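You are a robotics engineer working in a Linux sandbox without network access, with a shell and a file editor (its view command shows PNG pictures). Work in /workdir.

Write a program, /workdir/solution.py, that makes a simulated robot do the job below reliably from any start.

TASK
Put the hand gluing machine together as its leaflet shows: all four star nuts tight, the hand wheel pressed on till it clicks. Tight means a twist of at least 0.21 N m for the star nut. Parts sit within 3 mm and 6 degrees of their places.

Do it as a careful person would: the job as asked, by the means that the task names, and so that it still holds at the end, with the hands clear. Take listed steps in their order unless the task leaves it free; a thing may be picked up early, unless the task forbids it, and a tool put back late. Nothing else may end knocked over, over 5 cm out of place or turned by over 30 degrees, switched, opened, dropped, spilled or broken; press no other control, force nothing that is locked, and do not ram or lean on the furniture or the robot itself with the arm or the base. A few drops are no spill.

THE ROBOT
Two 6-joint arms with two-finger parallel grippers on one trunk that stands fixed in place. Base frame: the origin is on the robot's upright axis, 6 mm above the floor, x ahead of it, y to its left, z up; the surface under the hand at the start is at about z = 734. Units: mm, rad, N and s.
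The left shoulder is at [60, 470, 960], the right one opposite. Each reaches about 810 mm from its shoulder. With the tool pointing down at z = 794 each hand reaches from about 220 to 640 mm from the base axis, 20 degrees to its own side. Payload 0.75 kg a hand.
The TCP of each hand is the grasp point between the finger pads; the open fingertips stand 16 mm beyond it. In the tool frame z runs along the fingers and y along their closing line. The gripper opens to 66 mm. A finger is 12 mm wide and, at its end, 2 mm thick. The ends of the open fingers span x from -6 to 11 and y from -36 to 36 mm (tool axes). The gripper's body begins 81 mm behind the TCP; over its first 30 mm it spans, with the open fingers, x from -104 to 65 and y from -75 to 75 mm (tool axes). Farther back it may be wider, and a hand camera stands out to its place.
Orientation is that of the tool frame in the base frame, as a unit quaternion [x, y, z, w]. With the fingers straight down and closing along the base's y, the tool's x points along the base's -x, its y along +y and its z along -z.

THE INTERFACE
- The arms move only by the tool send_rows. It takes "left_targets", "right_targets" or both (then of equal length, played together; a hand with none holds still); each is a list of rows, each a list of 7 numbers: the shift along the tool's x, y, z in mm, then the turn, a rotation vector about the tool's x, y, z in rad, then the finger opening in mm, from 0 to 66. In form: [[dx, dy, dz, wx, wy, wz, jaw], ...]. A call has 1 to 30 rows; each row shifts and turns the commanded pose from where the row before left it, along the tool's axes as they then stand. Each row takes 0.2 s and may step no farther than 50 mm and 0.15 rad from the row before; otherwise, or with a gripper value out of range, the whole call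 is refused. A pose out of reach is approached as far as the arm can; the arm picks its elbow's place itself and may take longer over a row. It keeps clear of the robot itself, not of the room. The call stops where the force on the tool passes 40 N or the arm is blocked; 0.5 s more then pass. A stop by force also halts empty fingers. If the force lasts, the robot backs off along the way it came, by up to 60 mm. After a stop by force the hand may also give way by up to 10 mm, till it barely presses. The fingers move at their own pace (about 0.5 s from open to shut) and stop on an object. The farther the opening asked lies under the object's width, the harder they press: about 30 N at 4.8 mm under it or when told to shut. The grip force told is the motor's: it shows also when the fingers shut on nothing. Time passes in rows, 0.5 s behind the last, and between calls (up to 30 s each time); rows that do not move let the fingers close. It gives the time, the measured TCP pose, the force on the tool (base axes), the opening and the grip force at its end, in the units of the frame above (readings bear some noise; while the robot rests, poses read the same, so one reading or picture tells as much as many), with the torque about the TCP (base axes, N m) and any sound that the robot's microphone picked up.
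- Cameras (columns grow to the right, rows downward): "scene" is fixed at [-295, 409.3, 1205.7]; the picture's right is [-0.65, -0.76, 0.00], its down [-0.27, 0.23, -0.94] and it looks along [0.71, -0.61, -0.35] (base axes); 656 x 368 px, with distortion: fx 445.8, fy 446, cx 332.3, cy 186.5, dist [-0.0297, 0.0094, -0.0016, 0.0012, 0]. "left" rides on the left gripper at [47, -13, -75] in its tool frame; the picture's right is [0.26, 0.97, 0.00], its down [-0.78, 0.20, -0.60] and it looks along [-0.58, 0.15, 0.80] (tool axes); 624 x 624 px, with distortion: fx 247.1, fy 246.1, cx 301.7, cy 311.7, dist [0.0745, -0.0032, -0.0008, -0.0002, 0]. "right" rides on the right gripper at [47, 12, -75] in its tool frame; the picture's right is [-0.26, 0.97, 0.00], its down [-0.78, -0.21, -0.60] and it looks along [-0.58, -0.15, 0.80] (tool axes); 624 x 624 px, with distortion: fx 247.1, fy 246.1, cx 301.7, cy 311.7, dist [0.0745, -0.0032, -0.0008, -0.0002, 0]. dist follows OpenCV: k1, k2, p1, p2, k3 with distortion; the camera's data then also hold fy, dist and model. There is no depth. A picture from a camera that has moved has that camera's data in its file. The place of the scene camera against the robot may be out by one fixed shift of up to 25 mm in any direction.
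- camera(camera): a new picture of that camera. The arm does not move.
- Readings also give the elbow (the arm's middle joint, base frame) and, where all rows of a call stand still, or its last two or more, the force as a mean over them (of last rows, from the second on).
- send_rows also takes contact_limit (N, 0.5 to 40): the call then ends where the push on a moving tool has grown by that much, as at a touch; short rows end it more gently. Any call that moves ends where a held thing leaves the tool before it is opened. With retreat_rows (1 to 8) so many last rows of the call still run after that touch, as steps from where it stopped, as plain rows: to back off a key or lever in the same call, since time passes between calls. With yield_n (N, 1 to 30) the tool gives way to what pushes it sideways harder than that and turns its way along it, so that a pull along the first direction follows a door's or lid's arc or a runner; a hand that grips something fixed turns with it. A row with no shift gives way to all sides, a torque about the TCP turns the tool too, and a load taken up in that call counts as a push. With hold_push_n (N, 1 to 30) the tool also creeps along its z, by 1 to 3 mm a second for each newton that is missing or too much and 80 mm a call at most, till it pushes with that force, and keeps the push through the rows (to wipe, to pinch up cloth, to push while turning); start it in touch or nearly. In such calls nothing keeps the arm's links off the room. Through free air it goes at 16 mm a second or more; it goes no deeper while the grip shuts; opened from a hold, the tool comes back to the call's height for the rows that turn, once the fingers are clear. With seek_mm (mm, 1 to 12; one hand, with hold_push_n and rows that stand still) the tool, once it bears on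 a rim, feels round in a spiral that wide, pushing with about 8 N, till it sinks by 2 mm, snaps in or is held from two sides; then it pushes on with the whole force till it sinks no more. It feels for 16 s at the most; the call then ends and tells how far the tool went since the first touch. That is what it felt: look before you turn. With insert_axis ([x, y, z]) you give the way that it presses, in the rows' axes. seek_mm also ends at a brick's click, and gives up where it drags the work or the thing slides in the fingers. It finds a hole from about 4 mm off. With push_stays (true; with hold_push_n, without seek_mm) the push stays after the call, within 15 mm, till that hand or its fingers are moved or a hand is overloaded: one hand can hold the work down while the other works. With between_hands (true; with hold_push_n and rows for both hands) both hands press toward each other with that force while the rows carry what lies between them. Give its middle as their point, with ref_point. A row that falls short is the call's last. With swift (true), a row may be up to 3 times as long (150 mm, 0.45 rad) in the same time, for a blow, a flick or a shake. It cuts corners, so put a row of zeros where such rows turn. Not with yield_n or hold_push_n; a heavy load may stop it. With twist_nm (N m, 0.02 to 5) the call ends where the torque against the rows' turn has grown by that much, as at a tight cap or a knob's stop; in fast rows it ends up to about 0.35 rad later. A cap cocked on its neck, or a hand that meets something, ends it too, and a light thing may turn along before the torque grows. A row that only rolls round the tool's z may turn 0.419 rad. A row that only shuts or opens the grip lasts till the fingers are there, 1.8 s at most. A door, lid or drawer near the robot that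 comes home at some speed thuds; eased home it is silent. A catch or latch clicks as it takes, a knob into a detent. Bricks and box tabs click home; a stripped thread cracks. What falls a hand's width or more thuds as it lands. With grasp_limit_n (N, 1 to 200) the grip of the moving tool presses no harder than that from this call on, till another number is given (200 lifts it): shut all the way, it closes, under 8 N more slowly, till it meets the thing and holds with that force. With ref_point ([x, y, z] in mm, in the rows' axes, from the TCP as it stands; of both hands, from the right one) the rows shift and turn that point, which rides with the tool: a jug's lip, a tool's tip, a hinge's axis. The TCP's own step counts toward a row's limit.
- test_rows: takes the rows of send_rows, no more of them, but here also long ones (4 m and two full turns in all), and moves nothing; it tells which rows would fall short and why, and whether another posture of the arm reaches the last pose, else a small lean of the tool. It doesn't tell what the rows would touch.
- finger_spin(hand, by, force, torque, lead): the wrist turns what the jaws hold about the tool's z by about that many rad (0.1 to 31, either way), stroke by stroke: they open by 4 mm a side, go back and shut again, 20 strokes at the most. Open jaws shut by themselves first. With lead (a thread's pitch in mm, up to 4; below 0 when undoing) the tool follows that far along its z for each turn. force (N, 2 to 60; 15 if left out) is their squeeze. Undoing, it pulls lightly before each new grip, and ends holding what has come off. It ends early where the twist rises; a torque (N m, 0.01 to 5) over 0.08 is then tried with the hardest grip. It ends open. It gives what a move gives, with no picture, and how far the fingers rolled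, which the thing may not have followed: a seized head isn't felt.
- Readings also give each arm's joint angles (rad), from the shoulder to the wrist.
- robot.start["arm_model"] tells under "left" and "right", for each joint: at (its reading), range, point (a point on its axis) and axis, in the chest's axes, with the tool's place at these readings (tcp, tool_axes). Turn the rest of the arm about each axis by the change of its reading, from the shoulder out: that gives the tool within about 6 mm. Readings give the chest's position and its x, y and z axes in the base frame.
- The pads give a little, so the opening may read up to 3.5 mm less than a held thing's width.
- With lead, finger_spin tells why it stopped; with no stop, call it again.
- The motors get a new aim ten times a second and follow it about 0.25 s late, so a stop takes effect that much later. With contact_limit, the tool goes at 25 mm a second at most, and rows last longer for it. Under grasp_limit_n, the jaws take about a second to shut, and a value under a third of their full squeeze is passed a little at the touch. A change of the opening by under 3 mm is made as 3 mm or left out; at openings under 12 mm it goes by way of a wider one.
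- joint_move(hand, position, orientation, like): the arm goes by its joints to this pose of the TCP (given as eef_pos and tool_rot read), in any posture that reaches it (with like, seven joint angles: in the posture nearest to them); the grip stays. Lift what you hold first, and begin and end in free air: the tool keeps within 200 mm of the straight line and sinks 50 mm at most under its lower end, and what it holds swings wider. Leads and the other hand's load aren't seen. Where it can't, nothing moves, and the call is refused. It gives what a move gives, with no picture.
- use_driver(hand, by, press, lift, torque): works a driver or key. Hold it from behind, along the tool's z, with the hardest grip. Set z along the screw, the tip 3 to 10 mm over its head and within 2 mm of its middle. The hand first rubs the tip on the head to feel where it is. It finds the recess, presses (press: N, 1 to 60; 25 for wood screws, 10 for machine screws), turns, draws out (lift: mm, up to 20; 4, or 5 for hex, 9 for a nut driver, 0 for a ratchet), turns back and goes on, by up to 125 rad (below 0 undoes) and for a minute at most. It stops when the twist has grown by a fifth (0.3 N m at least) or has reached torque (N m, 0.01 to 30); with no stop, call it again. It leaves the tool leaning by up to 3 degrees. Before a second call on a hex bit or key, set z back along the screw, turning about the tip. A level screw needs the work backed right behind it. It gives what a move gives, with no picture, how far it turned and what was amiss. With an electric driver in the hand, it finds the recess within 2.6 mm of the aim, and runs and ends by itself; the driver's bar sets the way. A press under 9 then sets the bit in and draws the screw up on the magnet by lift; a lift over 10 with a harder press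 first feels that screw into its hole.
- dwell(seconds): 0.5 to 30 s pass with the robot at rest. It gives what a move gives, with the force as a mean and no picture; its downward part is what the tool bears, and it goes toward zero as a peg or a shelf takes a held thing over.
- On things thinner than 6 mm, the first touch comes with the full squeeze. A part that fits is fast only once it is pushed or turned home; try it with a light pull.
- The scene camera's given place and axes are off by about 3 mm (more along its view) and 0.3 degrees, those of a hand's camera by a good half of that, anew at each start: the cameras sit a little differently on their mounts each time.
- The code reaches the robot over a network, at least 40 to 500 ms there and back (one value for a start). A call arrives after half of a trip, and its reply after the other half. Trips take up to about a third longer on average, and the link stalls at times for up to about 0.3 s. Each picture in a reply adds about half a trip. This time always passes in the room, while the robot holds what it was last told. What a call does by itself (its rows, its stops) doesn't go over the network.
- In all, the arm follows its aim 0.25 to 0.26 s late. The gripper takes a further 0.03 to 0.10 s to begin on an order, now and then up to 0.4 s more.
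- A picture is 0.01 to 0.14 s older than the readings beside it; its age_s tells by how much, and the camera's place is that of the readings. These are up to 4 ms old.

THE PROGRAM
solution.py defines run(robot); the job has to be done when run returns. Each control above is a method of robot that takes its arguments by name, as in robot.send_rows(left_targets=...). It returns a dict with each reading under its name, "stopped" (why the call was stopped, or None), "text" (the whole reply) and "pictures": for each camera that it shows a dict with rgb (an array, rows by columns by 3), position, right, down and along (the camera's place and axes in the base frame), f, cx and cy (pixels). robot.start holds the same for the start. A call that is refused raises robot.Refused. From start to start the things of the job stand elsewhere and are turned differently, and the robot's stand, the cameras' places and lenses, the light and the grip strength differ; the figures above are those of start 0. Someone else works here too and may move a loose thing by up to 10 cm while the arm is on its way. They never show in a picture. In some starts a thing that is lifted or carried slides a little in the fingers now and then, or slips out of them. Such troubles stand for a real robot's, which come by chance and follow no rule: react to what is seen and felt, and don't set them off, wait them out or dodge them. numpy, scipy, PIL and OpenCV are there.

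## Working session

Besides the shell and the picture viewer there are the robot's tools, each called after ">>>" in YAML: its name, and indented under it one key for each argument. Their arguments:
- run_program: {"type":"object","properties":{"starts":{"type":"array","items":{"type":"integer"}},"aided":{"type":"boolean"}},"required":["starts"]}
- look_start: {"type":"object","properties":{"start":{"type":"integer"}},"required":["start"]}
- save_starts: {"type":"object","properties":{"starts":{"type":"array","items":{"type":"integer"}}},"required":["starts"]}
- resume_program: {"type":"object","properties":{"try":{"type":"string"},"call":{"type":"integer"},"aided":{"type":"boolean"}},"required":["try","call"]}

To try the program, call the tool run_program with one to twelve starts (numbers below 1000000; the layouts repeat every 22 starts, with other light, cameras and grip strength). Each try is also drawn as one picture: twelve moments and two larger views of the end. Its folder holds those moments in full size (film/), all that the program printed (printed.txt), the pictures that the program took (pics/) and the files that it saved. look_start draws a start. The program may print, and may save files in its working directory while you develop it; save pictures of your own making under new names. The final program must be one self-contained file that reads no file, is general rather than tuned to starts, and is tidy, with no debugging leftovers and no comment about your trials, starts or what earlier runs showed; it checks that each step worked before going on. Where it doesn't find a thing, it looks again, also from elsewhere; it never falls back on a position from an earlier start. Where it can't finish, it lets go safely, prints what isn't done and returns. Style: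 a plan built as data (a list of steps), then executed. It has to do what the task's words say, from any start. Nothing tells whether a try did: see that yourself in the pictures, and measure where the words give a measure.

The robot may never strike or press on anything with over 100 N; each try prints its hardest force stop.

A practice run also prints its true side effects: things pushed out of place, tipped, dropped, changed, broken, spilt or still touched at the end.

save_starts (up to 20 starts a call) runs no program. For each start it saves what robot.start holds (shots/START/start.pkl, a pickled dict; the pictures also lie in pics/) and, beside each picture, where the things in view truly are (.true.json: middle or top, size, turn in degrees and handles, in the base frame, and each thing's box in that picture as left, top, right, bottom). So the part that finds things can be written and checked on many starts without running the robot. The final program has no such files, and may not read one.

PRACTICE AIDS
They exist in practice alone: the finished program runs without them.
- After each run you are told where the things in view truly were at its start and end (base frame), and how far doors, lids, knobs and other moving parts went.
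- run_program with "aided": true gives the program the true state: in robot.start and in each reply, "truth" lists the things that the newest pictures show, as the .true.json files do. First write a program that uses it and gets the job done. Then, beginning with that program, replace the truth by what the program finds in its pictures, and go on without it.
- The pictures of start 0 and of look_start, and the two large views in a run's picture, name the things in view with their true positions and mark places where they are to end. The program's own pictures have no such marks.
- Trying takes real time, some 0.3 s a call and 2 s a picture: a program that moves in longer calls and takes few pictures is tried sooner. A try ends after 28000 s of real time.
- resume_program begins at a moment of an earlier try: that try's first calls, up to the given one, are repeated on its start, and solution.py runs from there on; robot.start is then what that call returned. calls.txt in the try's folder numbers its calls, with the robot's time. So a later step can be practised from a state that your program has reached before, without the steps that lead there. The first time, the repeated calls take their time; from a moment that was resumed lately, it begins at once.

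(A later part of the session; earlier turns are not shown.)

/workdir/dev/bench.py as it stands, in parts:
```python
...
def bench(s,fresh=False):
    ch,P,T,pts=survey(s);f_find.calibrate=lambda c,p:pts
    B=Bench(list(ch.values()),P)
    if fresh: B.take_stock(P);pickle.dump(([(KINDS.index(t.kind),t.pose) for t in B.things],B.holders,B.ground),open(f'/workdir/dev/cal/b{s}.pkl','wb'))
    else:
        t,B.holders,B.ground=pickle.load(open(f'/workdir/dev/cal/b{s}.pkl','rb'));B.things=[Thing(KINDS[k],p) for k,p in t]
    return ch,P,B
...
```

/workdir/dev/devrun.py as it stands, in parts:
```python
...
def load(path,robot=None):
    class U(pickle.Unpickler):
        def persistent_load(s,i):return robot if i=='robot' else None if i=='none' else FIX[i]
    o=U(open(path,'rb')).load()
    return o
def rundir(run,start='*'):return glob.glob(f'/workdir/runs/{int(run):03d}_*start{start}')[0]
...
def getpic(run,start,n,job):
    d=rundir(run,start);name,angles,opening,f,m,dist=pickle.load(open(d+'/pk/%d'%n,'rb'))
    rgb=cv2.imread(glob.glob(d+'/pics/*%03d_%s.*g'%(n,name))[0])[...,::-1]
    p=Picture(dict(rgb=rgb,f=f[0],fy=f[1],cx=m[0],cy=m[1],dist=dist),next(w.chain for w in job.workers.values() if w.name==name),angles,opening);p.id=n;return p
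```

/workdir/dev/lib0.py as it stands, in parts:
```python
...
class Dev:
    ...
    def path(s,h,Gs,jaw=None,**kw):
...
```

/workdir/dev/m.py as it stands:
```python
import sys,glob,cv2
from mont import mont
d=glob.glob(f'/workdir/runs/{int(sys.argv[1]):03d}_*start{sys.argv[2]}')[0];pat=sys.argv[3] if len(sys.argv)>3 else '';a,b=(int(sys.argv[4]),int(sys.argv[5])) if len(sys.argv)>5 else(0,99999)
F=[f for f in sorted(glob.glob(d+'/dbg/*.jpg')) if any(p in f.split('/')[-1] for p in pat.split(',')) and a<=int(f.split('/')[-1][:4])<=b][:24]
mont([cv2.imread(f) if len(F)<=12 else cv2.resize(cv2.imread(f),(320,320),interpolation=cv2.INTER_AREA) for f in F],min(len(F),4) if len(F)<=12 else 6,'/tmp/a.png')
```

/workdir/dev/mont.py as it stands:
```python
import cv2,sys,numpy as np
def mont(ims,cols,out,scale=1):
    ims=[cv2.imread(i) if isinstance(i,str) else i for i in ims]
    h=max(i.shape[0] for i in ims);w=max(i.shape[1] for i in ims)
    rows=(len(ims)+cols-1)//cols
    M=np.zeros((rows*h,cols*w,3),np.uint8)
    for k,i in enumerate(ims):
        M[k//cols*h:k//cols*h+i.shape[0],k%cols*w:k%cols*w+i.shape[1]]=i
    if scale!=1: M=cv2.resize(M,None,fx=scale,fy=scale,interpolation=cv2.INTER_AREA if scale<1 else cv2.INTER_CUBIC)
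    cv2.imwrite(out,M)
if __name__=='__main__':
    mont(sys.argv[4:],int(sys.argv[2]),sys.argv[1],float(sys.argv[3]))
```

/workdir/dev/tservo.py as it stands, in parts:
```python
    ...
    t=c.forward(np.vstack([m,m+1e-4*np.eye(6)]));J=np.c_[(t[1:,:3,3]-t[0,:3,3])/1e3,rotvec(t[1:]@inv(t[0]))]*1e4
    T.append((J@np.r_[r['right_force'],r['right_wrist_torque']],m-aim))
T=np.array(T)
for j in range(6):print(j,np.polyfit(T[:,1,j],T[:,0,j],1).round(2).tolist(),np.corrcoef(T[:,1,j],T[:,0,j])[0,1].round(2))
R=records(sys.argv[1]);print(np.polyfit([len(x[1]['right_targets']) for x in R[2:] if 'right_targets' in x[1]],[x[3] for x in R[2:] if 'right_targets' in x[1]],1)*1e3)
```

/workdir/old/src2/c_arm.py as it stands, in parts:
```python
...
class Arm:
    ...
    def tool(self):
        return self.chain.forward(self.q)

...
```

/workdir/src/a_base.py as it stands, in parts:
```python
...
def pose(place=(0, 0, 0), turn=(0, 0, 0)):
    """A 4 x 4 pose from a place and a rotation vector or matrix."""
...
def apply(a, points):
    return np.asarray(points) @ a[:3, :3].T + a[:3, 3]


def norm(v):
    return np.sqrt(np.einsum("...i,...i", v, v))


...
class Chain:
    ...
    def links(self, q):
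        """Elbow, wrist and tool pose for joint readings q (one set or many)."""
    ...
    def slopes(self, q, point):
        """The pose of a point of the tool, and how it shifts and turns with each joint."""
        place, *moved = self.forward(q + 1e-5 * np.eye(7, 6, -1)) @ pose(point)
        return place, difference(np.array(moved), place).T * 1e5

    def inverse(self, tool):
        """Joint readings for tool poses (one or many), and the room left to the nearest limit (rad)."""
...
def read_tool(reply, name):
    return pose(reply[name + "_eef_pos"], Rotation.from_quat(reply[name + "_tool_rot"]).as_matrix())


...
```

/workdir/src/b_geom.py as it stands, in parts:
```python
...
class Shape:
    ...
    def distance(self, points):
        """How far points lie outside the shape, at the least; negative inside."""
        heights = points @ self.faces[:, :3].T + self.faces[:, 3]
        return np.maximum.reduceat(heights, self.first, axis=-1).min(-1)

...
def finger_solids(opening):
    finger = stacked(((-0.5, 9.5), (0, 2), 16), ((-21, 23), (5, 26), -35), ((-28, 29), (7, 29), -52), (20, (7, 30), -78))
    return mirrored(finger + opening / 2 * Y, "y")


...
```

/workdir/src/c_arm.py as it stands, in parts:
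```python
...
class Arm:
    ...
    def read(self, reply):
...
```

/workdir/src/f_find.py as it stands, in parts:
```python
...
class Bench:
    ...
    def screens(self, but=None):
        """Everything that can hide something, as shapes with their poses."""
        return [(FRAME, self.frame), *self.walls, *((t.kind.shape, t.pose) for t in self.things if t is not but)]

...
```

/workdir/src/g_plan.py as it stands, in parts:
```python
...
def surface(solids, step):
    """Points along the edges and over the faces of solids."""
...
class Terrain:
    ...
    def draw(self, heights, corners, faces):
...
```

>>> run_program:
  starts: [2]
  aided: true

```text
start 2: the program crashed; ended at 545 s after 334 calls; force stops 0; side effects: none; picture: runs/016_start2/film.png
truly, at the start (base frame, mm): small glue trough middle [271.0, -253.0, 756.0], turned -100.0 degrees; steel glue roller middle [486.0, -395.0, 765.0], turned 94.0 degrees; rubber top roller middle [478.0, -467.0, 765.0], turned 94.0 degrees; bearing block middle [437.0, -115.0, 758.0], turned -88.0 degrees; bearing block middle [574.0, -135.0, 758.0], turned -112.0 degrees; pressure pad middle [358.0, 95.0, 752.0], turned 119.0 degrees; rubber spring middle [485.0, -86.0, 746.0], turned 158.0 degrees; bridge bar middle [541.0, 2.0, 743.0], turned 117.0 degrees; bearing block middle [557.0, -83.0, 758.0], turned -81.0 degrees; bearing block middle [444.0, -5.0, 758.0], turned -75.0 degrees; pressure pad middle [373.0, -118.0, 752.0], turned 156.0 degrees; rubber spring middle [578.0, -313.0, 746.0], turned -14.0 degrees; bridge bar middle [548.0, 123.0, 743.0], turned 134.0 degrees; feed plate middle [303.0, -3.0, 759.0], turned -1.0 degrees; stripper comb middle [505.0, -591.0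, 759.0], turned -6.0 degrees; star nut middle [523.0, -277.0, 747.0], turned 55.0 degrees
truly, at the end (base frame, mm): small glue trough middle [429.0, -251.0, 768.0], turned 90.0 degrees; steel glue roller middle [429.0, -266.0, 803.0], turned -156.0 degrees; rubber top roller middle [429.0, -252.0, 842.0], turned -19.0 degrees; bearing block middle [429.0, -337.0, 833.0], turned 91.0 degrees; bearing block middle [427.0, -169.0, 825.0], turned 91.0 degrees; pressure pad middle [429.0, -337.0, 866.0], turned -89.0 degrees; rubber spring middle [485.0, -86.0, 746.0], turned 158.0 degrees; bridge bar middle [541.0, 2.0, 743.0], turned 117.0 degrees; bearing block middle [429.0, -337.0, 784.0], turned 91.0 degrees; bearing block middle [427.0, -169.0, 785.0], turned 91.0 degrees; pressure pad middle [427.0, -169.0, 859.0], turned 91.0 degrees; rubber spring middle [578.0, -313.0, 746.0], turned -14.0 degrees; bridge bar middle [548.0, 123.0, 743.0], turned 134.0 degrees; feed plate middle [303.0, -3.0, 759.0], turned -1.0 degrees; stripper comb middle [505.0, -591.0, 759.0], turned -6.0 degrees; star nut middle [523.0, -277.0, 747.0], turned 55.0 degrees
Traceback (most recent call last):
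  File "solution.py", line 6, in run
    snap(st);J.carry_out(st)
             ~~~~~~~~~~~^^^^
  File "/workdir/src/i_job.py", line 75, in carry_out
    worker.pick(move)
    ~~~~~~~~~~~^^^^^^
  File "/workdir/src/h_work.py", line 84, in pick
    raise Lost(f"the fingers missed the {thing.kind.name}")
h_work.Lost: the fingers missed the rubber spring
```

View /workdir/runs/016_start2/film.png

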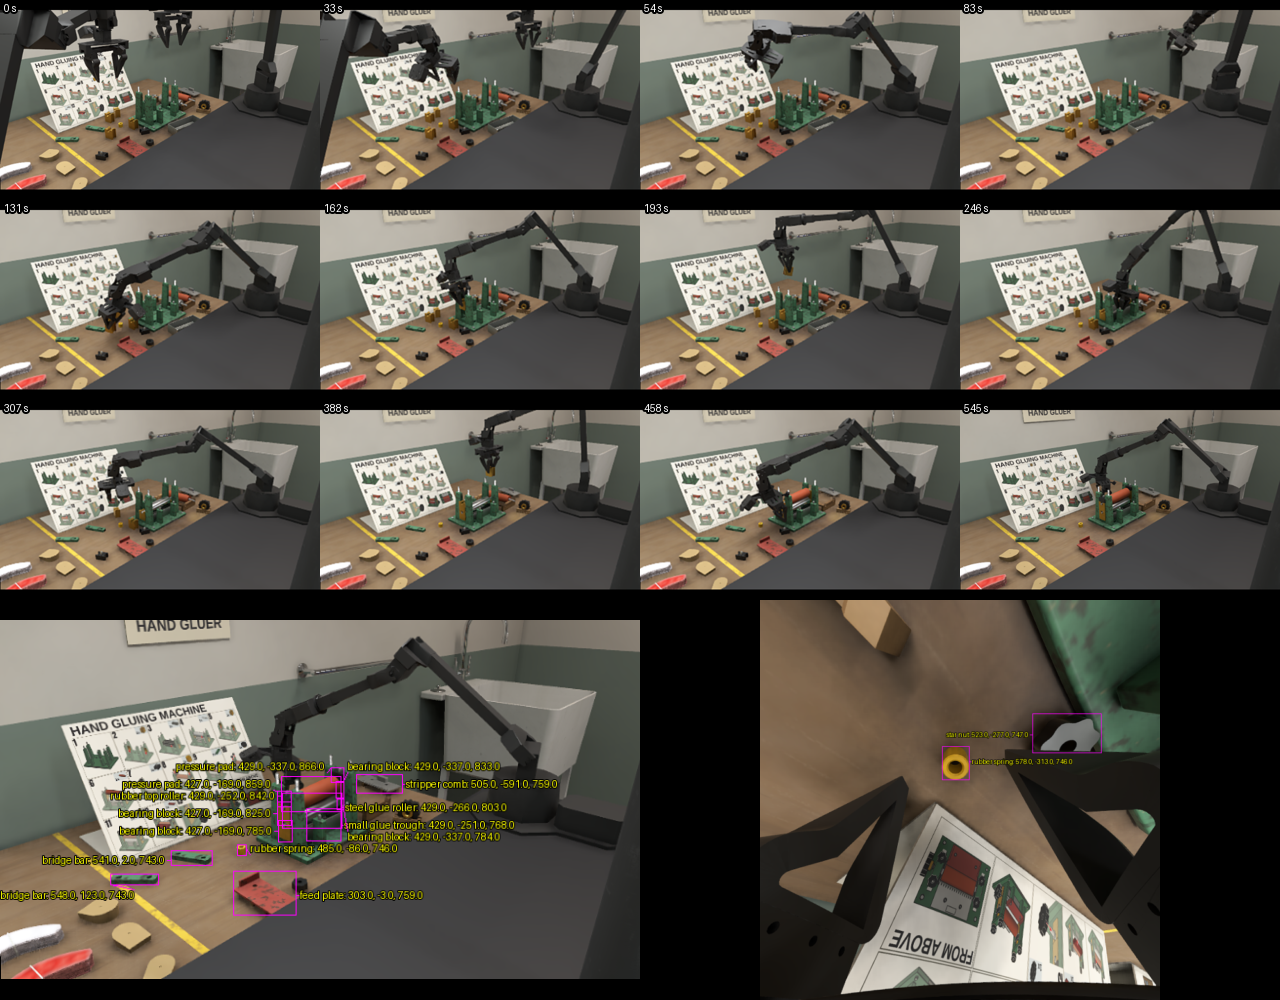

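```bash
cd /workdir && grep -v "settle" runs/016_start2/log.txt | sed -n '27,75p' | cut -c1-170; echo ....; grep -v "settle\| > " runs/016_start2/log.txt | sed -n '38,400p' | cut -c1-150; cd dev; python m.py 16 2 inhand,seat
```

```text
  51 guess trough [ 273.5 -251.7  755.5] 0.65
  51 guess stripper comb [ 509.3 -589.6  759.9] 0.79
  51 guess rubber roller [ 481.4 -465.7  765.8] 0.76
  51 guess feed plate [305.   -2.  759.4] 0.74
  51 guess steel roller [ 489.9 -392.9  764.7] 0.68
  51 guess bridge bar [542.4   4.  743.1] 0.88
  51 guess bridge bar [548.7 124.8 742.8] 0.87
  51 guess rubber spring [ 581.2 -310.4  746.2] 0.88
  51 guess rubber spring [487.4 -83.8 746.1] 0.85
  51 guess bearing block [445.8  -3.2 758.3] 0.73
  51 guess bearing block [ 576.6 -132.8  758.4] 0.66
  51 guess bearing block [559.3 -80.4 758.3] 0.65
  51 guess bearing block [ 439.  -113.8  758.5] 0.70
  51 guess hand wheel [ 310.1 -442.9  772. ] 0.60
  51 guess pressure pad [358.8  96.1 751.9] 0.75
  51 guess pressure pad [ 375.1 -117.4  752.1] 0.75
  51 guess star nut [297.  -71.3 747.1] 0.84
  51 guess star nut [ 349.2 -528.1  747.2] 0.82
  51 guess star nut [ 246.7 -381.   746.9] 0.87
  51 guess star nut [ 526.1 -274.4  747.2] 0.81
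  51 SNAP
  51 MOVE bearing block low in the left slot right cost 2.3 final True drop 50.0 grasp [ 6.2  0.  29.8  0.  20.   0. ] t 102.8
  52       > 20 [  3.3  -1.5   4.8 -11.   10.3  -5.6] F [1.5 2.4 2.2] w 40.9 ["right joints allow a turn about the tool's z of: [5.411, -0.698]"]
  53    measure bearing block [-1.  -0.3 -1.3  0.1  0.6  0. ] 0.79
  54       > 5 [-0.4  0.5  0.5 -2.2  0.1 -2.8] F [0.9 2.7 1.9] w 40.9 ["right joints allow a turn about the tool's z of: [5.411, -0.698]"]
  55    measure bearing block [-0.1 -0.1  0.4  0.2  0.4 -0.1] 0.79
  56       > 5 [-1.6  0.7 -1.5 -2.5  0.3 -1.3] F [-0.4  0.3  2.3] w 40.9 ["right joints allow a turn about the tool's z of: [5.411, -0.698]"]
  57       > 1 [ 0.   0.1 -0.1 -0.4  0.2  0.9] F [-4.7 -6.1  1.9] w 40.9 ["right joints allow a turn about the tool's z of: [5.411, -0.698]"]
  58    gripped 23.0 22.8 [ 0.1 -0.2  0.2 -0.3 -0.1 -0. ]
  59       > 6 [-0.6 -2.2 -7.5 -7.1  6.8  4.9] F [ 0.6  1.  -5.9] w 23.0 ["right joints allow a turn about the tool's z of: [5.411, -0.698]"]
  60    in hand [ 0.1  0.1 -0.2 -0.3  1.5 -0.2] 0.82
  62       > 30 [ 0.4  0.6  6.2  8.1 -7.8 -0.9] F [1.8 2.  0. ] w 23.0 ["right joints allow a turn about the tool's z of: [2.443, -3.491]"]
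  63    in hand [-0.2 -0.1 -0.3  0.1 -0.6  0. ] 0.78
  63    frame [-0.3  0.2 -0.9 -0.2 -0.   0. ] 0.78
  64       > 2 [ 0.2  0.4 -0.2  0.9  0.6 -1.8] F [-9.8 -5.6 -4.1] w 23.0 ["right joints allow a turn about the tool's z of: [2.443, -3.491]"]
  65       > 4 [ 0.1 -0.   0.1 -0.7  2.4 -3.5] F [2.1 1.7 1.1] w 23.0 ["right joints allow a turn about the tool's z of: [2.443, -3.491]"]
  66       > 3 [ 0.2 -0.1  0.4 -0.3  2.7 -1.8] F [2.2 1.5 0.3] w 23.0 ["right joints allow a turn about the tool's z of: [2.443, -3.491]"]
  67    in hand [ 0.4 -0.  -0.1 -0.   0.5  0. ] 0.81
  67    frame [-0.1 -0.3  0.2 -0.1 -0.1  0. ] 0.79
  68       > 1 [-0.4 -1.2 -3.3  0.1  1.5 -0.4] F [3.3 2.2 0.8] w 23.0 ["right joints allow a turn about the tool's z of: [2.443, -3.491]"]
  69       > 1 [ 0.1 -0.4 -1.  -3.8 -1.5 -0.6] F [-8.4 -5.9 -2.7] w 23.0 ["right joints allow a turn about the tool's z of: [2.443, -3.491]"]
  70       > 1 [ 1.   0.6  1.8 -0.4 -4.5 -0.7] F [-8.8 -6.4 -3.1] w 23.0 ["right joints allow a turn about the tool's z of: [2.443, -3.491]"]
  71       > 1 [ 0.5  1.1  1.9  5.5 -2.4  4.9] F [ 0.4 -0.9  0.4] w 23.0 ["right joints allow a turn about the tool's z of: [2.443, -3.491]"]
  72       > 1 [-1.5 -0.3 -0.3 -2.3  5.6  1.5] F [2.8 1.3 0. ] w 23.0 ["right joints allow a turn about the tool's z of: [2.443, -3.491]"]
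  73       > 1 [-0.7  0.1  0.1 -2.8  0.5  1.2] F [2.1 1.7 0.8] w 23.0 ["right joints allow a turn about the tool's z of: [2.443, -3.491]"]
  74       > 4 [ 1.4  0.2  2.2  4.7 -1.  -1.7] F [3. 3. 0.] w 23.0 ["right joints allow a turn about the tool's z of: [2.443, -3.491]"]
  74     insert aim 110.0 at 112.1 [  1.4   0.3 112.1   0.3  -0.1  -0.1]
  75       > 3 [ 0.4  0.3  2.1  4.2  0.6 -2.3] F [0.9 0.7 1.2] w 23.0 ["right joints allow a turn about the tool's z of: [2.443, -3.491]"]
  75     insert aim 105.1 at 107.2 [  0.4   0.4 107.2   0.2   0.   -0.1]
....
  80    short 48.88961419343377 50.0
  83    frame [ 0.5  0.5  0.9  0.1  0.  -0. ] 0.78
  83    SEAT bearing block [ 0.5 -0.1 -0.7 -0.6 -0.  -0.1] 0.86
  83 SNAP
  83 MOVE bearing block low in the right slot right cost 3.6 final True drop 50.0 grasp [ 6.2  0.  29.8  0.  20.   0. ] t 165.1
  86    measure bearing block [-0.4 -0.3 -0.6  0.2  0.1 -0.2] 0.82
  88    measure bearing block [0.  0.2 0.7 0.1 0.1 0. ] 0.80
  92    gripped 23.0 22.8 [ 0.8 -0.6 -0.  -0.2  0.1  0.2]
  94    in hand [ 0.5 -0.3 -0.2  0.5  0.4  0. ] 0.85
  97    in hand [-0.5  0.1  0.1 -0.3 -0.6 -0.4] 0.77
  97    frame [ 0.1  0.  -0.2  0.1 -0.   0.1] 0.81
 101    in hand [ 0.2 -0.4 -0.3  0.6  0.   0.3] 0.77
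 101    frame [-0.2 -0.  -0.6  0.   0.1 -0.1] 0.76
 104     insert aim 110.0 at 111.1 [  0.8  -0.5 111.1   0.1   0.1  -0.1]
 105     insert aim 95.1 at 94.0 [ 0.2 -0.5 94.   0.1  0.1 -0.1]
 106     insert aim 78.0 at 78.9 [ 0.3 -0.3 78.9  0.1  0.  -0.2]
 107     insert aim 62.9 at 63.1 [ 0.3 -0.5 63.1 -0.  -0.4 -0.1]
 108     insert aim 47.5 at 47.4 [ 0.2 -0.4 47.4 -0.2  0.1  0.1]
 108    short 47.43439456369509 50.0
 111    frame [ 0.4 -0.2  0.8 -0.1  0.  -0.1] 0.78
 111    SEAT bearing block [ 0.5 -0.2 -1.5 -0.3 -0.1  0.2] 0.87
 111 SNAP
 111 MOVE trough between its locators right cost 4.2 final True drop 0.0 grasp [ 28.8 -12.   37.   -7.9  -7.9 -89.8] t 213.4
 113    measure trough [ 0.3 -0.9 -0.7 -0.6 -0.2  0. ] 0.82
 115    measure trough [ 0.   0.  -0.3 -0.2 -0.5  0.1] 0.81
 117    gripped 2.3 1.6 [-0.7  0.1  0.7  0.3 -0.2 -0.1]
 119    in hand [-0.1  0.5 -0.3 -1.5  0.4  0.3] 0.93
 122    in hand [-0.   0.2  0.3 -0.2 -0.5 -0.2] 0.89
 122    frame [-0.2 -0.5 -0.1 -0.  -0.  -0.3] 0.77
 126    in hand [ 0.4 -0.  -0.1  0.1 -0.1  0. ] 0.90
 126    frame [ 0.1  0.6 -0.1 -0.   0.   0.1] 0.87
 127     insert aim 2.7 at 4.4 [-0.9 -1.8  4.4 -0.8  0.3  0.1]
 128     insert aim -2.5 at 4.3 [-1.1 -1.9  4.3 -0.8  0.3  0. ]
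 129     insert aim -2.5 at 4.4 [-1.2 -1.9  4.4 -0.8  0.3  0. ]
 130     insert aim -2.5 at 4.7 [-1.3 -1.5  4.7 -0.5  0.5 -0.1]
 131     insert aim -2.3 at 4.8 [-1.5 -1.6  4.8 -0.5  0.5 -0.1]
 132     insert aim -2.2 at 4.6 [-1.2 -1.9  4.6 -0.7  0.6 -0.3]
 133     insert aim -2.4 at 4.6 [-1.1 -1.9  4.6 -0.7  0.6 -0.3]
 134     insert aim -2.4 at 4.6 [-1.6 -2.4  4.6 -0.4  0.3  0.1]
 135     insert aim -2.4 at 4.6 [-0.8 -2.1  4.6 -0.6  0.5 -0.3]
 136     insert aim -2.4 at 4.5 [-1.7 -2.6  4.5 -0.5  0.2  0.4]
 137     insert aim -2.5 at 4.9 [-1.5 -2.1  4.9 -0.1  0.3  0.1]
 137    short 4.929166259857347 0.0
 140    frame [-0.  -0.   0.6 -0.2 -0.1  0.1] 0.82
 140    SEAT trough [ 0.3  2.6 -1.3  0.5  0.4 -0.5] 0.87
 140 SNAP
 140 MOVE steel roller in the lower blocks right cost 5.5 final True drop 6.0 grasp [  0.  -33.5  13.   -0.   -0.  -90. ] t 260.2
 142    measure steel roller [-0.6 -0.1  1.4 -0.   0.2 -0.1] 0.80
 144    measure steel roller [0.  0.1 0.1 0.  0.  0. ] 0.80
 147    gripped 39.3 40 [ 0.3  0.7  0.3 -0.3 -0.   0.2]
 149    in hand [-0.  -0.4  0.7  0.  -0.6 -0.6] 0.77
 151    in hand [-0.1  0.1  0.3 -0.  -0.3  0.1] 0.73
 151    frame [-0.3 -0.1  0.3  0.   0.   0. ] 0.76
 155    in hand [ 0.4 -0.  -0.3  0.  -0.1 -0. ] 0.83
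 155    frame [ 0.5 -0.4  0.4  0.2 -0.2 -0. ] 0.77
 159     insert aim 6.7 at 7.3 [-0.3  0.   7.3  0.   0.   0.1]
 160     insert aim 3.5 at 7.2 [ 0.2  0.5  7.2  0.2 -0.2  0.3]
 160    short 7.213125964481407 6.0
 163    frame [ 0.2  0.1 -0.4 -0.1  0.1 -0. ] 0.76
 163    SEAT steel roller [ 0.4  5.6  5.1 -3.1 -0.2 -0.3] 0.66
 163 SNAP
 163 MOVE bearing block high in the left slot right cost 2.6 final True drop 10.0 grasp [ 6.2  0.  29.8  0.  20.   0. ] t 295.0
 166    measure bearing block [ 0.1  0.1 -0.1  0.1 -0.1  0.1] 0.84
 168    measure bearing block [ 0.   0.1 -0.3  0.2 -0.1  0.2] 0.82
 170    gripped 23.0 22.8 [-0.6 -0.6  0.1 -0.5  0.1  0. ]
 172    in hand [-0.2 -0.3 -0.9  0.5 -0.4  0.1] 0.84
 174    in hand [ 0.3 -0.   0.4 -0.2  0.6  0. ] 0.77
 174    frame [-0.3 -0.1 -1.  -0.2  0.  -0. ] 0.80
 178    in hand [ 0.1 -0.1 -0.2  0.3 -0.1  0.1] 0.79
 178    frame [-0.   0.1  0.3 -0.1 -0.1  0.1] 0.79
 185     insert aim 68.5 at 68.5 [-0.6  0.1 68.5 -0.3 -0.  -0. ]
 186     insert aim 52.5 at 52.8 [-0.5  0.1 52.8 -0.2  0.2  0.1]
 187     insert aim 36.8 at 38.2 [ 0.6  0.3 38.2 -0.1 -0.2 -0.1]
 188     insert aim 22.2 at 20.7 [-0.1  0.3 20.7  0.1 -0.  -0. ]
 189     insert aim 7.5 at 7.4 [-0.2 -0.3  7.4  0.2 -0.  -0. ]
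 189    short 7.428413825511913 10.0
 192    frame [ 0.2  0.3  0.3  0.1  0.  -0. ] 0.78
 192    SEAT bearing block [ 0.6  0.1 -1.  -0.4 -0.4  0.1] 0.84
 192 SNAP
 192 MOVE bearing block high in the right slot right cost 3.7 final False drop 0.0 grasp [  0.   -6.2  28.8  15.7  15.7 -89. ] t 340.8
 194    measure bearing block [-0.2  0.  -0.9  0.   0.  -0.2] 0.89
 196    measure bearing block [-0.2  0.2 -0.4  0.3  0.1 -0. ] 0.88
 201    gripped 34.7 35.4 [-0.7  0.5  0.9  0.2  0.3  0.1]
 203    in hand [ 1.3 -1.1 -0.9 -0.2  0.7 -1. ] 0.84
 205    in hand [-0.1 -0.7  0.4  0.9 -0.   0.2] 0.79
 211    measure bearing block [-2.3  1.1 -1.2  0.6 -0.1  0.4] 0.80
 211 MOVE bearing block high in the right slot right cost 1.4 final True drop 10.0 grasp [ 3.5  0.  31.5  0.   0.   0. ] t 368.4
 213    measure bearing block [-0.6 -0.4  0.  -0.   0.1 -0.1] 0.85
 215    measure bearing block [-0.2  0.  -0.1  0.1  0.2 -0.1] 0.79
 219    gripped 23.0 22.8 [-0.3 -0.6 -0.1 -0.2  0.   0.1]
 221    in hand [ 0.4 -0.  -1.2 -0.2 -0.1 -0.2] 0.76
 223    in hand [ 0.  -0.   0.1  0.   0.  -0.2] 0.77
 223    frame [-0.5 -0.1  0.2  0.1 -0.1 -0.1] 0.76
 227    in hand [ 0.2  0.1 -0.1 -0.1  0.1  0.1] 0.78
 227    frame [-0.2  0.2  0.1 -0.  -0.  -0. ] 0.78
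 234     insert aim 69.1 at 70.7 [ 1.1  0.5 70.7 -0.1 -0.1  0.1]
 235     insert aim 54.7 at 55.9 [ 0.5  0.2 55.9  0.1 -0.2 -0.1]
 236     insert aim 39.9 at 39.9 [ 0.4 -0.4 39.9  0.1 -0.2 -0.1]
 237     insert aim 23.9 at 23.7 [ 0.5 -0.2 23.7 -0.1  0.1 -0.1]
 238     insert aim 7.7 at 8.1 [ 0.5  0.   8.1 -0.1  0.  -0. ]
 238    short 8.137900838275442 10.0
 241    frame [ 0.2 -0.2  0.1 -0.   0.  -0. ] 0.75
 241    SEAT bearing block [ 0.1  0.1 -0.8  0.9 -0.7  0.2] 0.63
 241 SNAP
 241 MOVE rubber roller in the upper blocks right cost 0.4 final True drop 0.0 grasp [  0.   -3.5   8.5  -0.   -0.  -90. ] t 409.5
 243    measure rubber roller [ 0.4  0.1 -0.2  0.   0.1  0.1] 0.89
 245    measure rubber roller [-0.  -0.  -0.3  0.1 -0.   0. ] 0.88
 248    gripped 39.3 40 [-0.2 -0.   0.9  0.2  0.1  0. ]
 250    in hand [-0.4 -0.1 -0.3  0.   0.  -0. ] 0.87
 252    in hand [-0.1  0.  -0.1  0.   0.1  0.1] 0.84
 252    frame [-0.3 -0.2 -0.1 -0.  -0.  -0. ] 0.73
 256    in hand [ 1.6  0.3 -1.   0.   0.1  0.1] 0.89
 256    frame [-0.   0.1  0.4  0.1 -0.1  0.1] 0.76
 258     insert aim 7.7 at 9.2 [-0.8  0.5  9.2  0.  -0.1  0.1]
 259     insert aim -2.5 at 5.5 [ 1.2  1.4  5.5  0.5 -0.7  0. ]
 260     insert aim -1.5 at 5.4 [ 1.2  1.5  5.4  0.5 -0.7  0. ]
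 261     insert aim -1.6 at 5.4 [ 1.2  1.6  5.4  0.7 -0.6  0. ]
 262     insert aim -1.6 at 5.2 [ 0.4  1.8  5.2  0.9 -0.8 -0.2]
 263     insert aim -1.8 at 5.4 [ 1.   2.   5.4  0.8 -0.7  0. ]
 264     insert aim -1.6 at 5.1 [ 0.3  1.7  5.1  1.  -1.   0.1]
 265     insert aim -1.9 at 5.2 [ 0.7  2.1  5.2  0.6 -1.  -0.1]
 266     insert aim -1.8 at 5.3 [ 1.2  2.1  5.3  0.5 -0.5  0. ]
 267     insert aim -1.7 at 5.2 [ 0.6  2.   5.2  0.8 -0.9 -0.2]
 268     insert aim -1.8 at 5.1 [ 1.3  2.3  5.1  0.4 -0.6  0. ]
 268    short 5.146515709437179 0.0
 271    frame [ 0.4 -0.  -0.1  0.   0.   0. ] 0.77
 271    SEAT rubber roller [ 0.7  1.1  4.4 -2.7 -0.8  0.1] 0.90
 271 SNAP
 271 MOVE pressure pad in the left slot right cost 3.4 final True drop 14.0 grasp [ 7.1  0.  22.1  0.  20.   0. ] t 450.5
 274    measure pressure pad [ 0.4  0.1 -2.5 -0.2 -0.3 -0.1] 0.82
 276    measure pressure pad [ 0.2 -0.  -1.2 -0.2 -0.3 -0.2] 0.84
 278    gripped 21.9 22.8 [ 0.6 -0.1 -0.7 -0.4 -0.1 -0. ]
 280    in hand [ 1.  -0.1 -2.6 -0.3 -0.6  0.1] 0.83
 282    in hand [-0.   0.1  0.1 -0.   0.1 -0.1] 0.79
 282    frame [-0.4 -0.2 -1.1 -0.2  0.  -0. ] 0.76
 286    in hand [ 0.1  0.  -0.3  0.  -0.2  0.1] 0.80
 286    frame [ 0.1  0.3  0.6  0.  -0.   0. ] 0.77
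 293     insert aim 29.0 at 30.1 [-1.6  0.1 30.1 -0.   0.3  0.1]
 294     insert aim 14.1 at 14.8 [ 0.2  0.2 14.8  0.1 -0.1 -0.2]
 294    short 14.844366542883272 14.0
 297    frame [-0.   0.2  0.2  0.  -0.  -0. ] 0.78
 297    SEAT pressure pad [-0.4  0.8 -1.   0.9  0.3 -0.8] 0.75
 297 SNAP
 297 MOVE pressure pad in the right slot right cost 3.7 final True drop 14.0 grasp [ 7.1  0.  22.1  0.  20.   0. ] t 486.0
 300    measure pressure pad [-0.6 -0.4 -2.2  0.3  0.2 -0.8] 0.80
 302    measure pressure pad [-0.1  0.1 -0.7  0.   0.1  0. ] 0.82
 310    gripped 21.9 22.8 [-0.8  0.3  0.1 -0.2 -0.  -0.1]
 312    in hand [ 0.1 -0.  -1.5 -0.5 -0.8  0.1] 0.86
 315    in hand [-0.1 -0.2  0.1  0.1  0.  -0.4] 0.80
 315    frame [-0.1  0.  -0.3  0.1 -0.   0.1] 0.79
 319    in hand [ 0.2 -0.1  0.   0.4  0.4 -0.1] 0.79
 319    frame [-0.1 -0.1 -0.5  0.1  0.1 -0. ] 0.78
 321     insert aim 28.1 at 28.5 [ 0.  -0.  28.5  0.  -0.1 -0. ]
 322     insert aim 12.5 at 13.0 [ 0.4 -0.3 13.  -0.   0.  -0. ]
 322    short 12.98473232748701 14.0
 325    frame [ 0.4  0.1  0.  -0.  -0.   0. ] 0.77
 325    SEAT pressure pad [-0.1 -0.1  5.5 -1.3 -0.  -0.5] 0.79
 325 SNAP
 325 MOVE rubber spring on the left pad right cost 1.4 final True drop 0.0 grasp [  0.   -3.5  25.   -0.   -0.  -90. ] t 531.9
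 327    measure rubber spring [ 0.  -0.2  0.8  0.1 -0.1  0.4] 0.89
 329    measure rubber spring [ 0.1  0.1 -0.   0.2 -0.3  1. ] 0.91
 332    gripped 10.8 17.6 [-0.4  0.1 -0.5 -0.   0.2  0. ]
```

View /tmp/a.png

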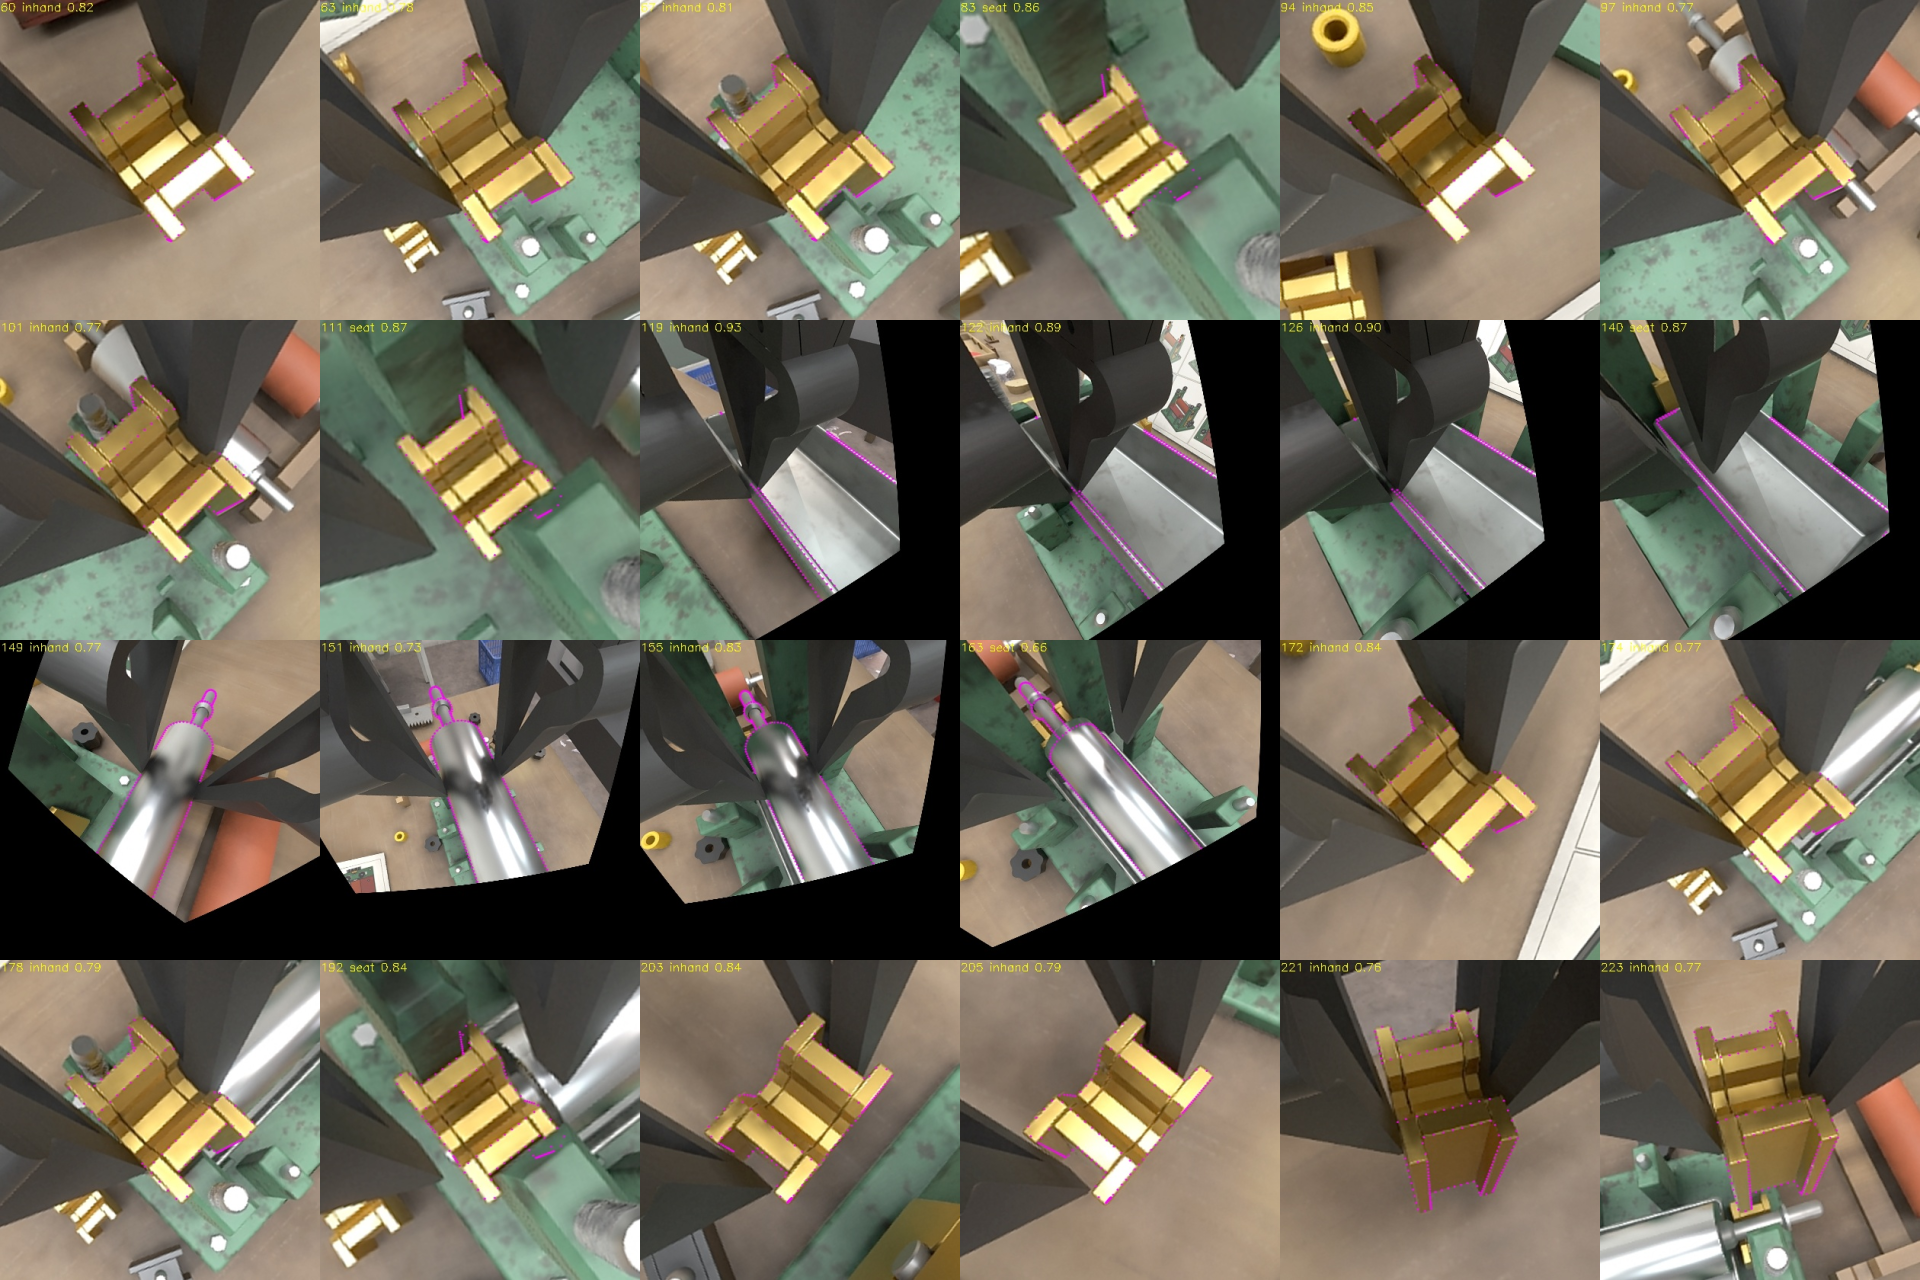

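```bash
cd /workdir/dev && cat > an.py <<'E'
from devrun import *
from view import *
def recs(run,start='*'):
    f=open(rundir(run,start)+'/rec.pkl','rb');out={}
    while True:
        try: r=pickle.load(f);out[r[3]]=r[:3]
        except Exception: return out
def job(run,start,n):
    ns=sorted(int(os.path.basename(f)[:-4]) for f in glob.glob(rundir(run,start)+'/snap/*'));m=max([x for x in ns if x<=n] or ns[:1])
    J=load(rundir(run,start)+'/snap/%d.pkl'%m)[0];J.bench.kept=None,None;J.w={w.name:w for w in J.workers.values()};return J
def nearest(J,w,reply,k=3):
    w.read(reply);B=J.bench;out=[]
    for i,s in enumerate(finger_solids(w.width)+BODY):
        P=surface([s],2.5)
        for j,(sh,pl) in enumerate(B.screens()+B.holders):
            L=apply(inv(pl)@w.tool,P);d=sh.distance(L);out.append((d.min(),i,j,P[d.argmin()],L[d.argmin()]))
    for o in sorted(out,key=lambda o:o[0])[:k]:print('d %.1f hand solid %d obstacle %d'%o[:3],'tool pt',o[3],'obst pt',o[4])
E
cat > t17.py <<'E'
from an import *
R=recs(16,2);J=job(16,2,128);w=J.w['right'];nearest(J,w,R[128][2],5);print(inv(J.bench.frame)@w.tool)
nearest(J,w,R[160][2],3)
st=pickle.load(open('/workdir/shots/2/start.pkl','rb'));aim=read_tool(st,'right');D_=[];last=None
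for n,(name,k,r) in R.items():
    if 'right_targets' in k:
        for row in k['right_targets']:aim=aim@pose(row[:3],row[3:6])
        w.read(r);_,S=w.nominal.slopes(w.angles,np.zeros(3));tau=S.T@np.r_[np.array(r['right_force'])/1e3,r['right_wrist_torque']]
        D_.append(np.r_[n,(w.nominal.inverse(aim)[0]-w.angles)*1e3,tau,norm((w.nominal.links(w.angles)[1]-w.nominal.shoulder)[:2]),norm((w.tool[:3,3]-w.nominal.shoulder)[:2]),(w.angles-(last if last is not None else w.angles))*1e3]);last=w.angles
A=np.array(D_)
ims=[]
def sc(x,y,c,t):
    im=np.full((420,480,3),255,'u1');x0,x1,y0,y1=x.min(),x.max(),y.min(),y.max()
    for a,b,k in zip(x,y,c):cv2.circle(im,(int(10+460*(a-x0)/(x1-x0)),int(410-380*(b-y0)/(y1-y0))),2,(0,0,255) if k>.5 else (255,0,0) if k<-.5 else (0,160,0),-1)
    cv2.putText(im,'%s x %.1f..%.1f y %.2f..%.2f'%(t,x0,x1,y0,y1),(3,15),0,.5,(0,0,0));cv2.rectangle(im,(0,0),(479,419),(0,0,0));return im
for j in range(6):ims.append(sc(A[:,1+j],A[:,7+j],A[:,15+j],'tau vs lag j%d'%j))
for j in(1,2):ims.append(sc(A[:,13],A[:,1+j],A[:,15+j],'lag vs reach j%d'%j));ims.append(sc(A[:,13],A[:,7+j],A[:,15+j],'tau vs reach j%d'%j));ims.append(sc(A[:,0],A[:,1+j],A[:,15+j],'lag vs n j%d'%j))
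mont(ims,3,'/tmp/a.png')
E
python t17.py
```

```text
d -2.4 hand solid 5 obstacle 0 tool pt [-89.5  -2.1 -96. ] obst pt [-29.6  85.1 162.6]
d 10.7 hand solid 0 obstacle 0 tool pt [-18.3   5.7 -28. ] obst pt [-35.   27.7  82.3]
d 12.2 hand solid 6 obstacle 0 tool pt [ 66. -26. -80.] obst pt [ -5.  -64.9 118.9]
d 15.4 hand solid 1 obstacle 0 tool pt [-9.6 -3.4 -6.6] obst pt [-25.2  23.1  60.1]
d 27.4 hand solid 4 obstacle 0 tool pt [  44.     0.  -133.1] obst pt [-32.8 -53.  174.3]
[[  0.   -1.    0.  -28.3]
 [ -1.    0.    0.2  14.9]
 [ -0.2  -0.   -1.   51.7]
 [  0.    0.    0.    1. ]]
d 4.5 hand solid 3 obstacle 0 tool pt [-40.   28.8 -80. ] obst pt [ 28.6 -75.8 158.7]
d 7.7 hand solid 5 obstacle 0 tool pt [-53.6 -25.  -96. ] obst pt [-25.4 -89.5 174. ]
d 10.0 hand solid 0 obstacle 0 tool pt [-7.7 30.1 -1.9] obst pt [ 30.5 -41.7  81.4]
```

View /tmp/a.png

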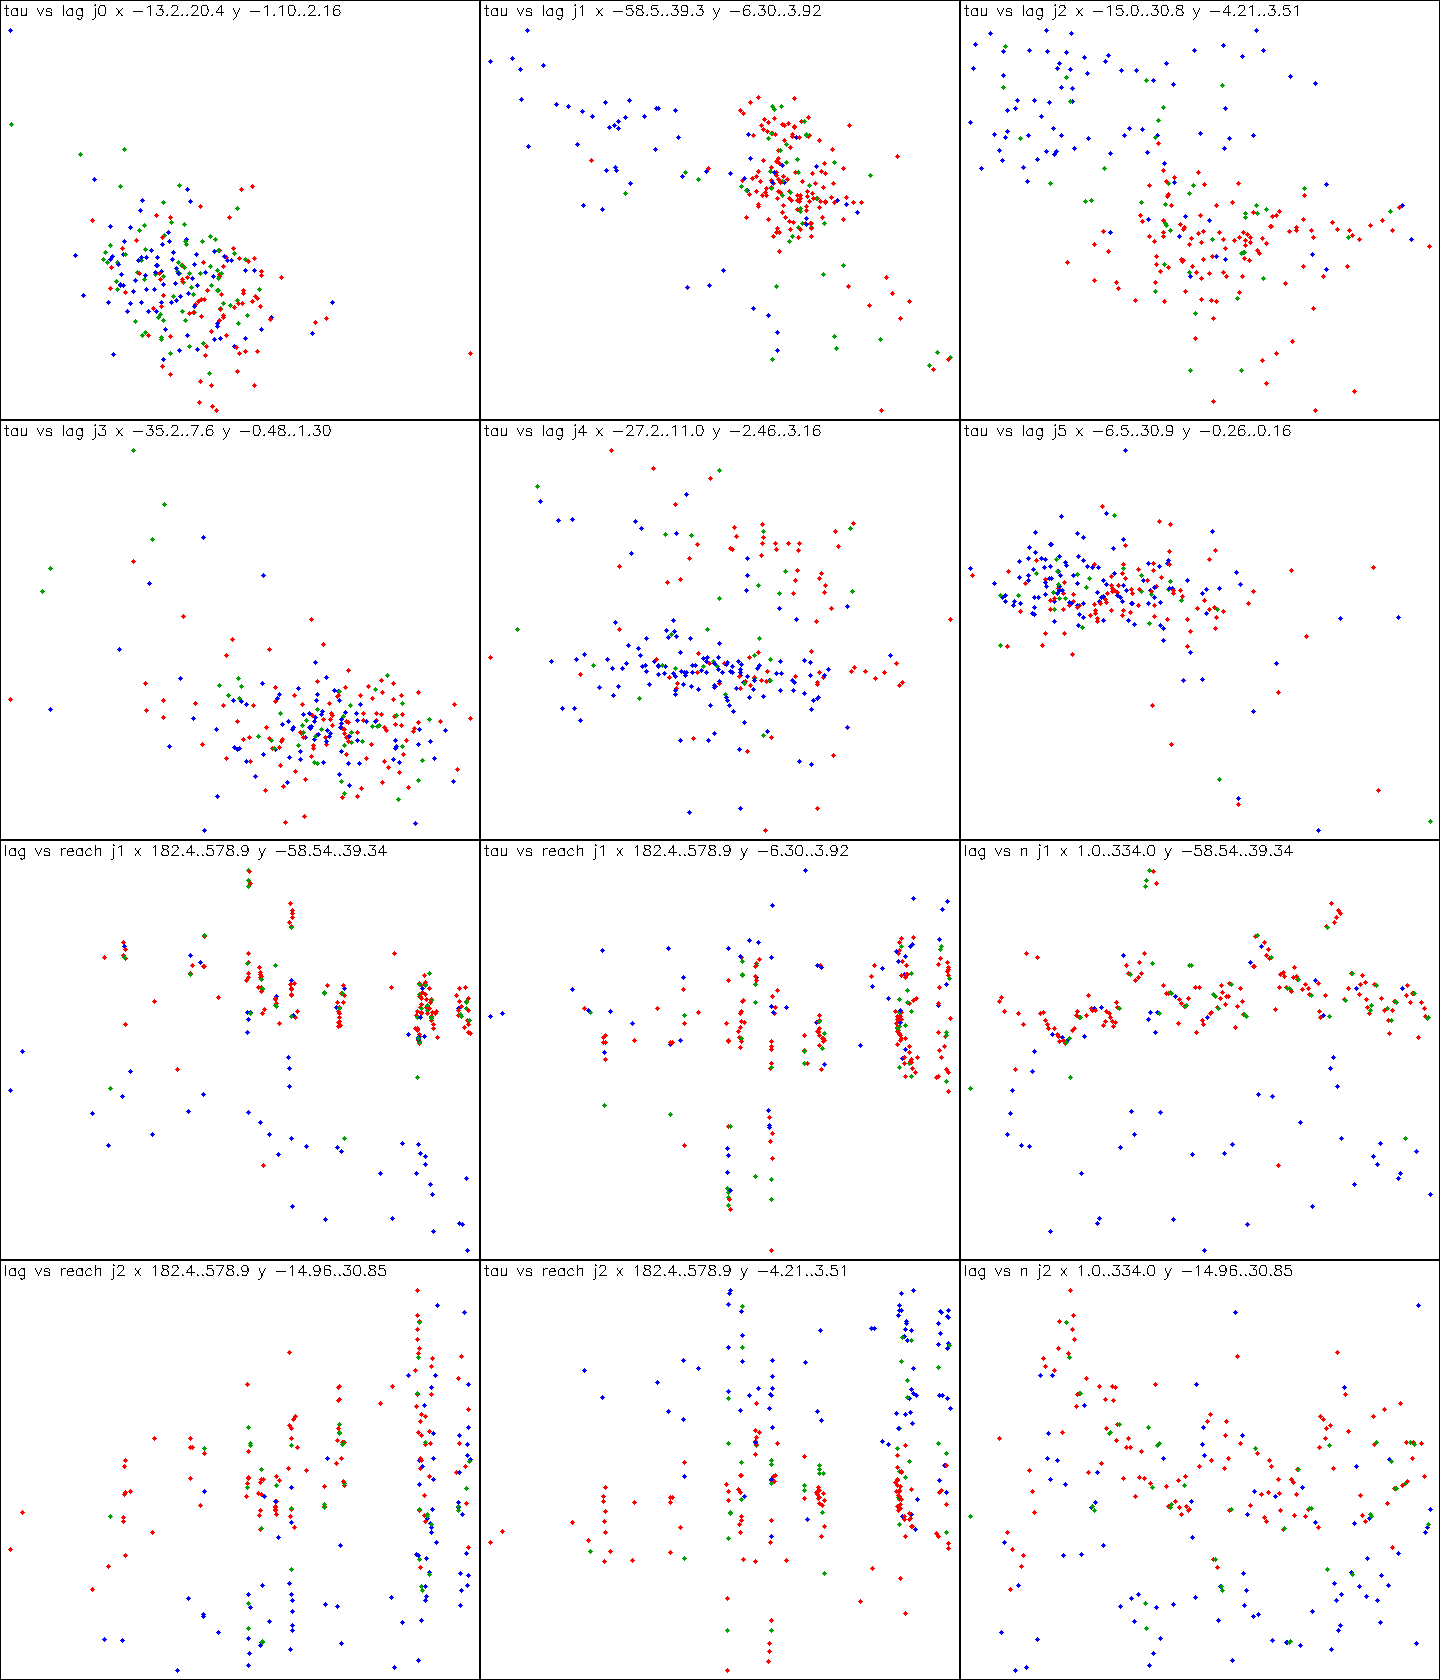

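```bash
cd /workdir/dev && ls ../runs/016_start2/pics | sed -n '55,64p' && cat > t18.py <<'E'
from an import *
J=job(16,2,230);F=J.bench.frame;ims=[]
for n in (163,174,192,223,227,241,252,325):
    p=getpic(16,2,n,J);ims.append(draw(p,[],center=apply(F,[0,-88,62]),half=45,n=450))
mont(ims,4,'/tmp/a.png')
E
python t18.py
```

```text
067_right.json
067_right.png
069_right.json
069_right.png
075_right.json
075_right.png
079_right.json
079_right.png
084_right.json
084_right.pngTraceback (most recent call last):
  File "/workdir/dev/t18.py", line 4, in <module>
    p=getpic(16,2,n,J);ims.append(draw(p,[],center=apply(F,[0,-88,62]),half=45,n=450))
  File "/workdir/dev/devrun.py", line 55, in getpic
    rgb=cv2.imread(glob.glob(d+'/pics/*%03d_%s.*g'%(n,name))[0])[...,::-1]
                   ~~~~~~~~~~~~~~~~~~~~~~~~~~~~~~~~~~~~~~~~~^^^
IndexError: list index out of range
```

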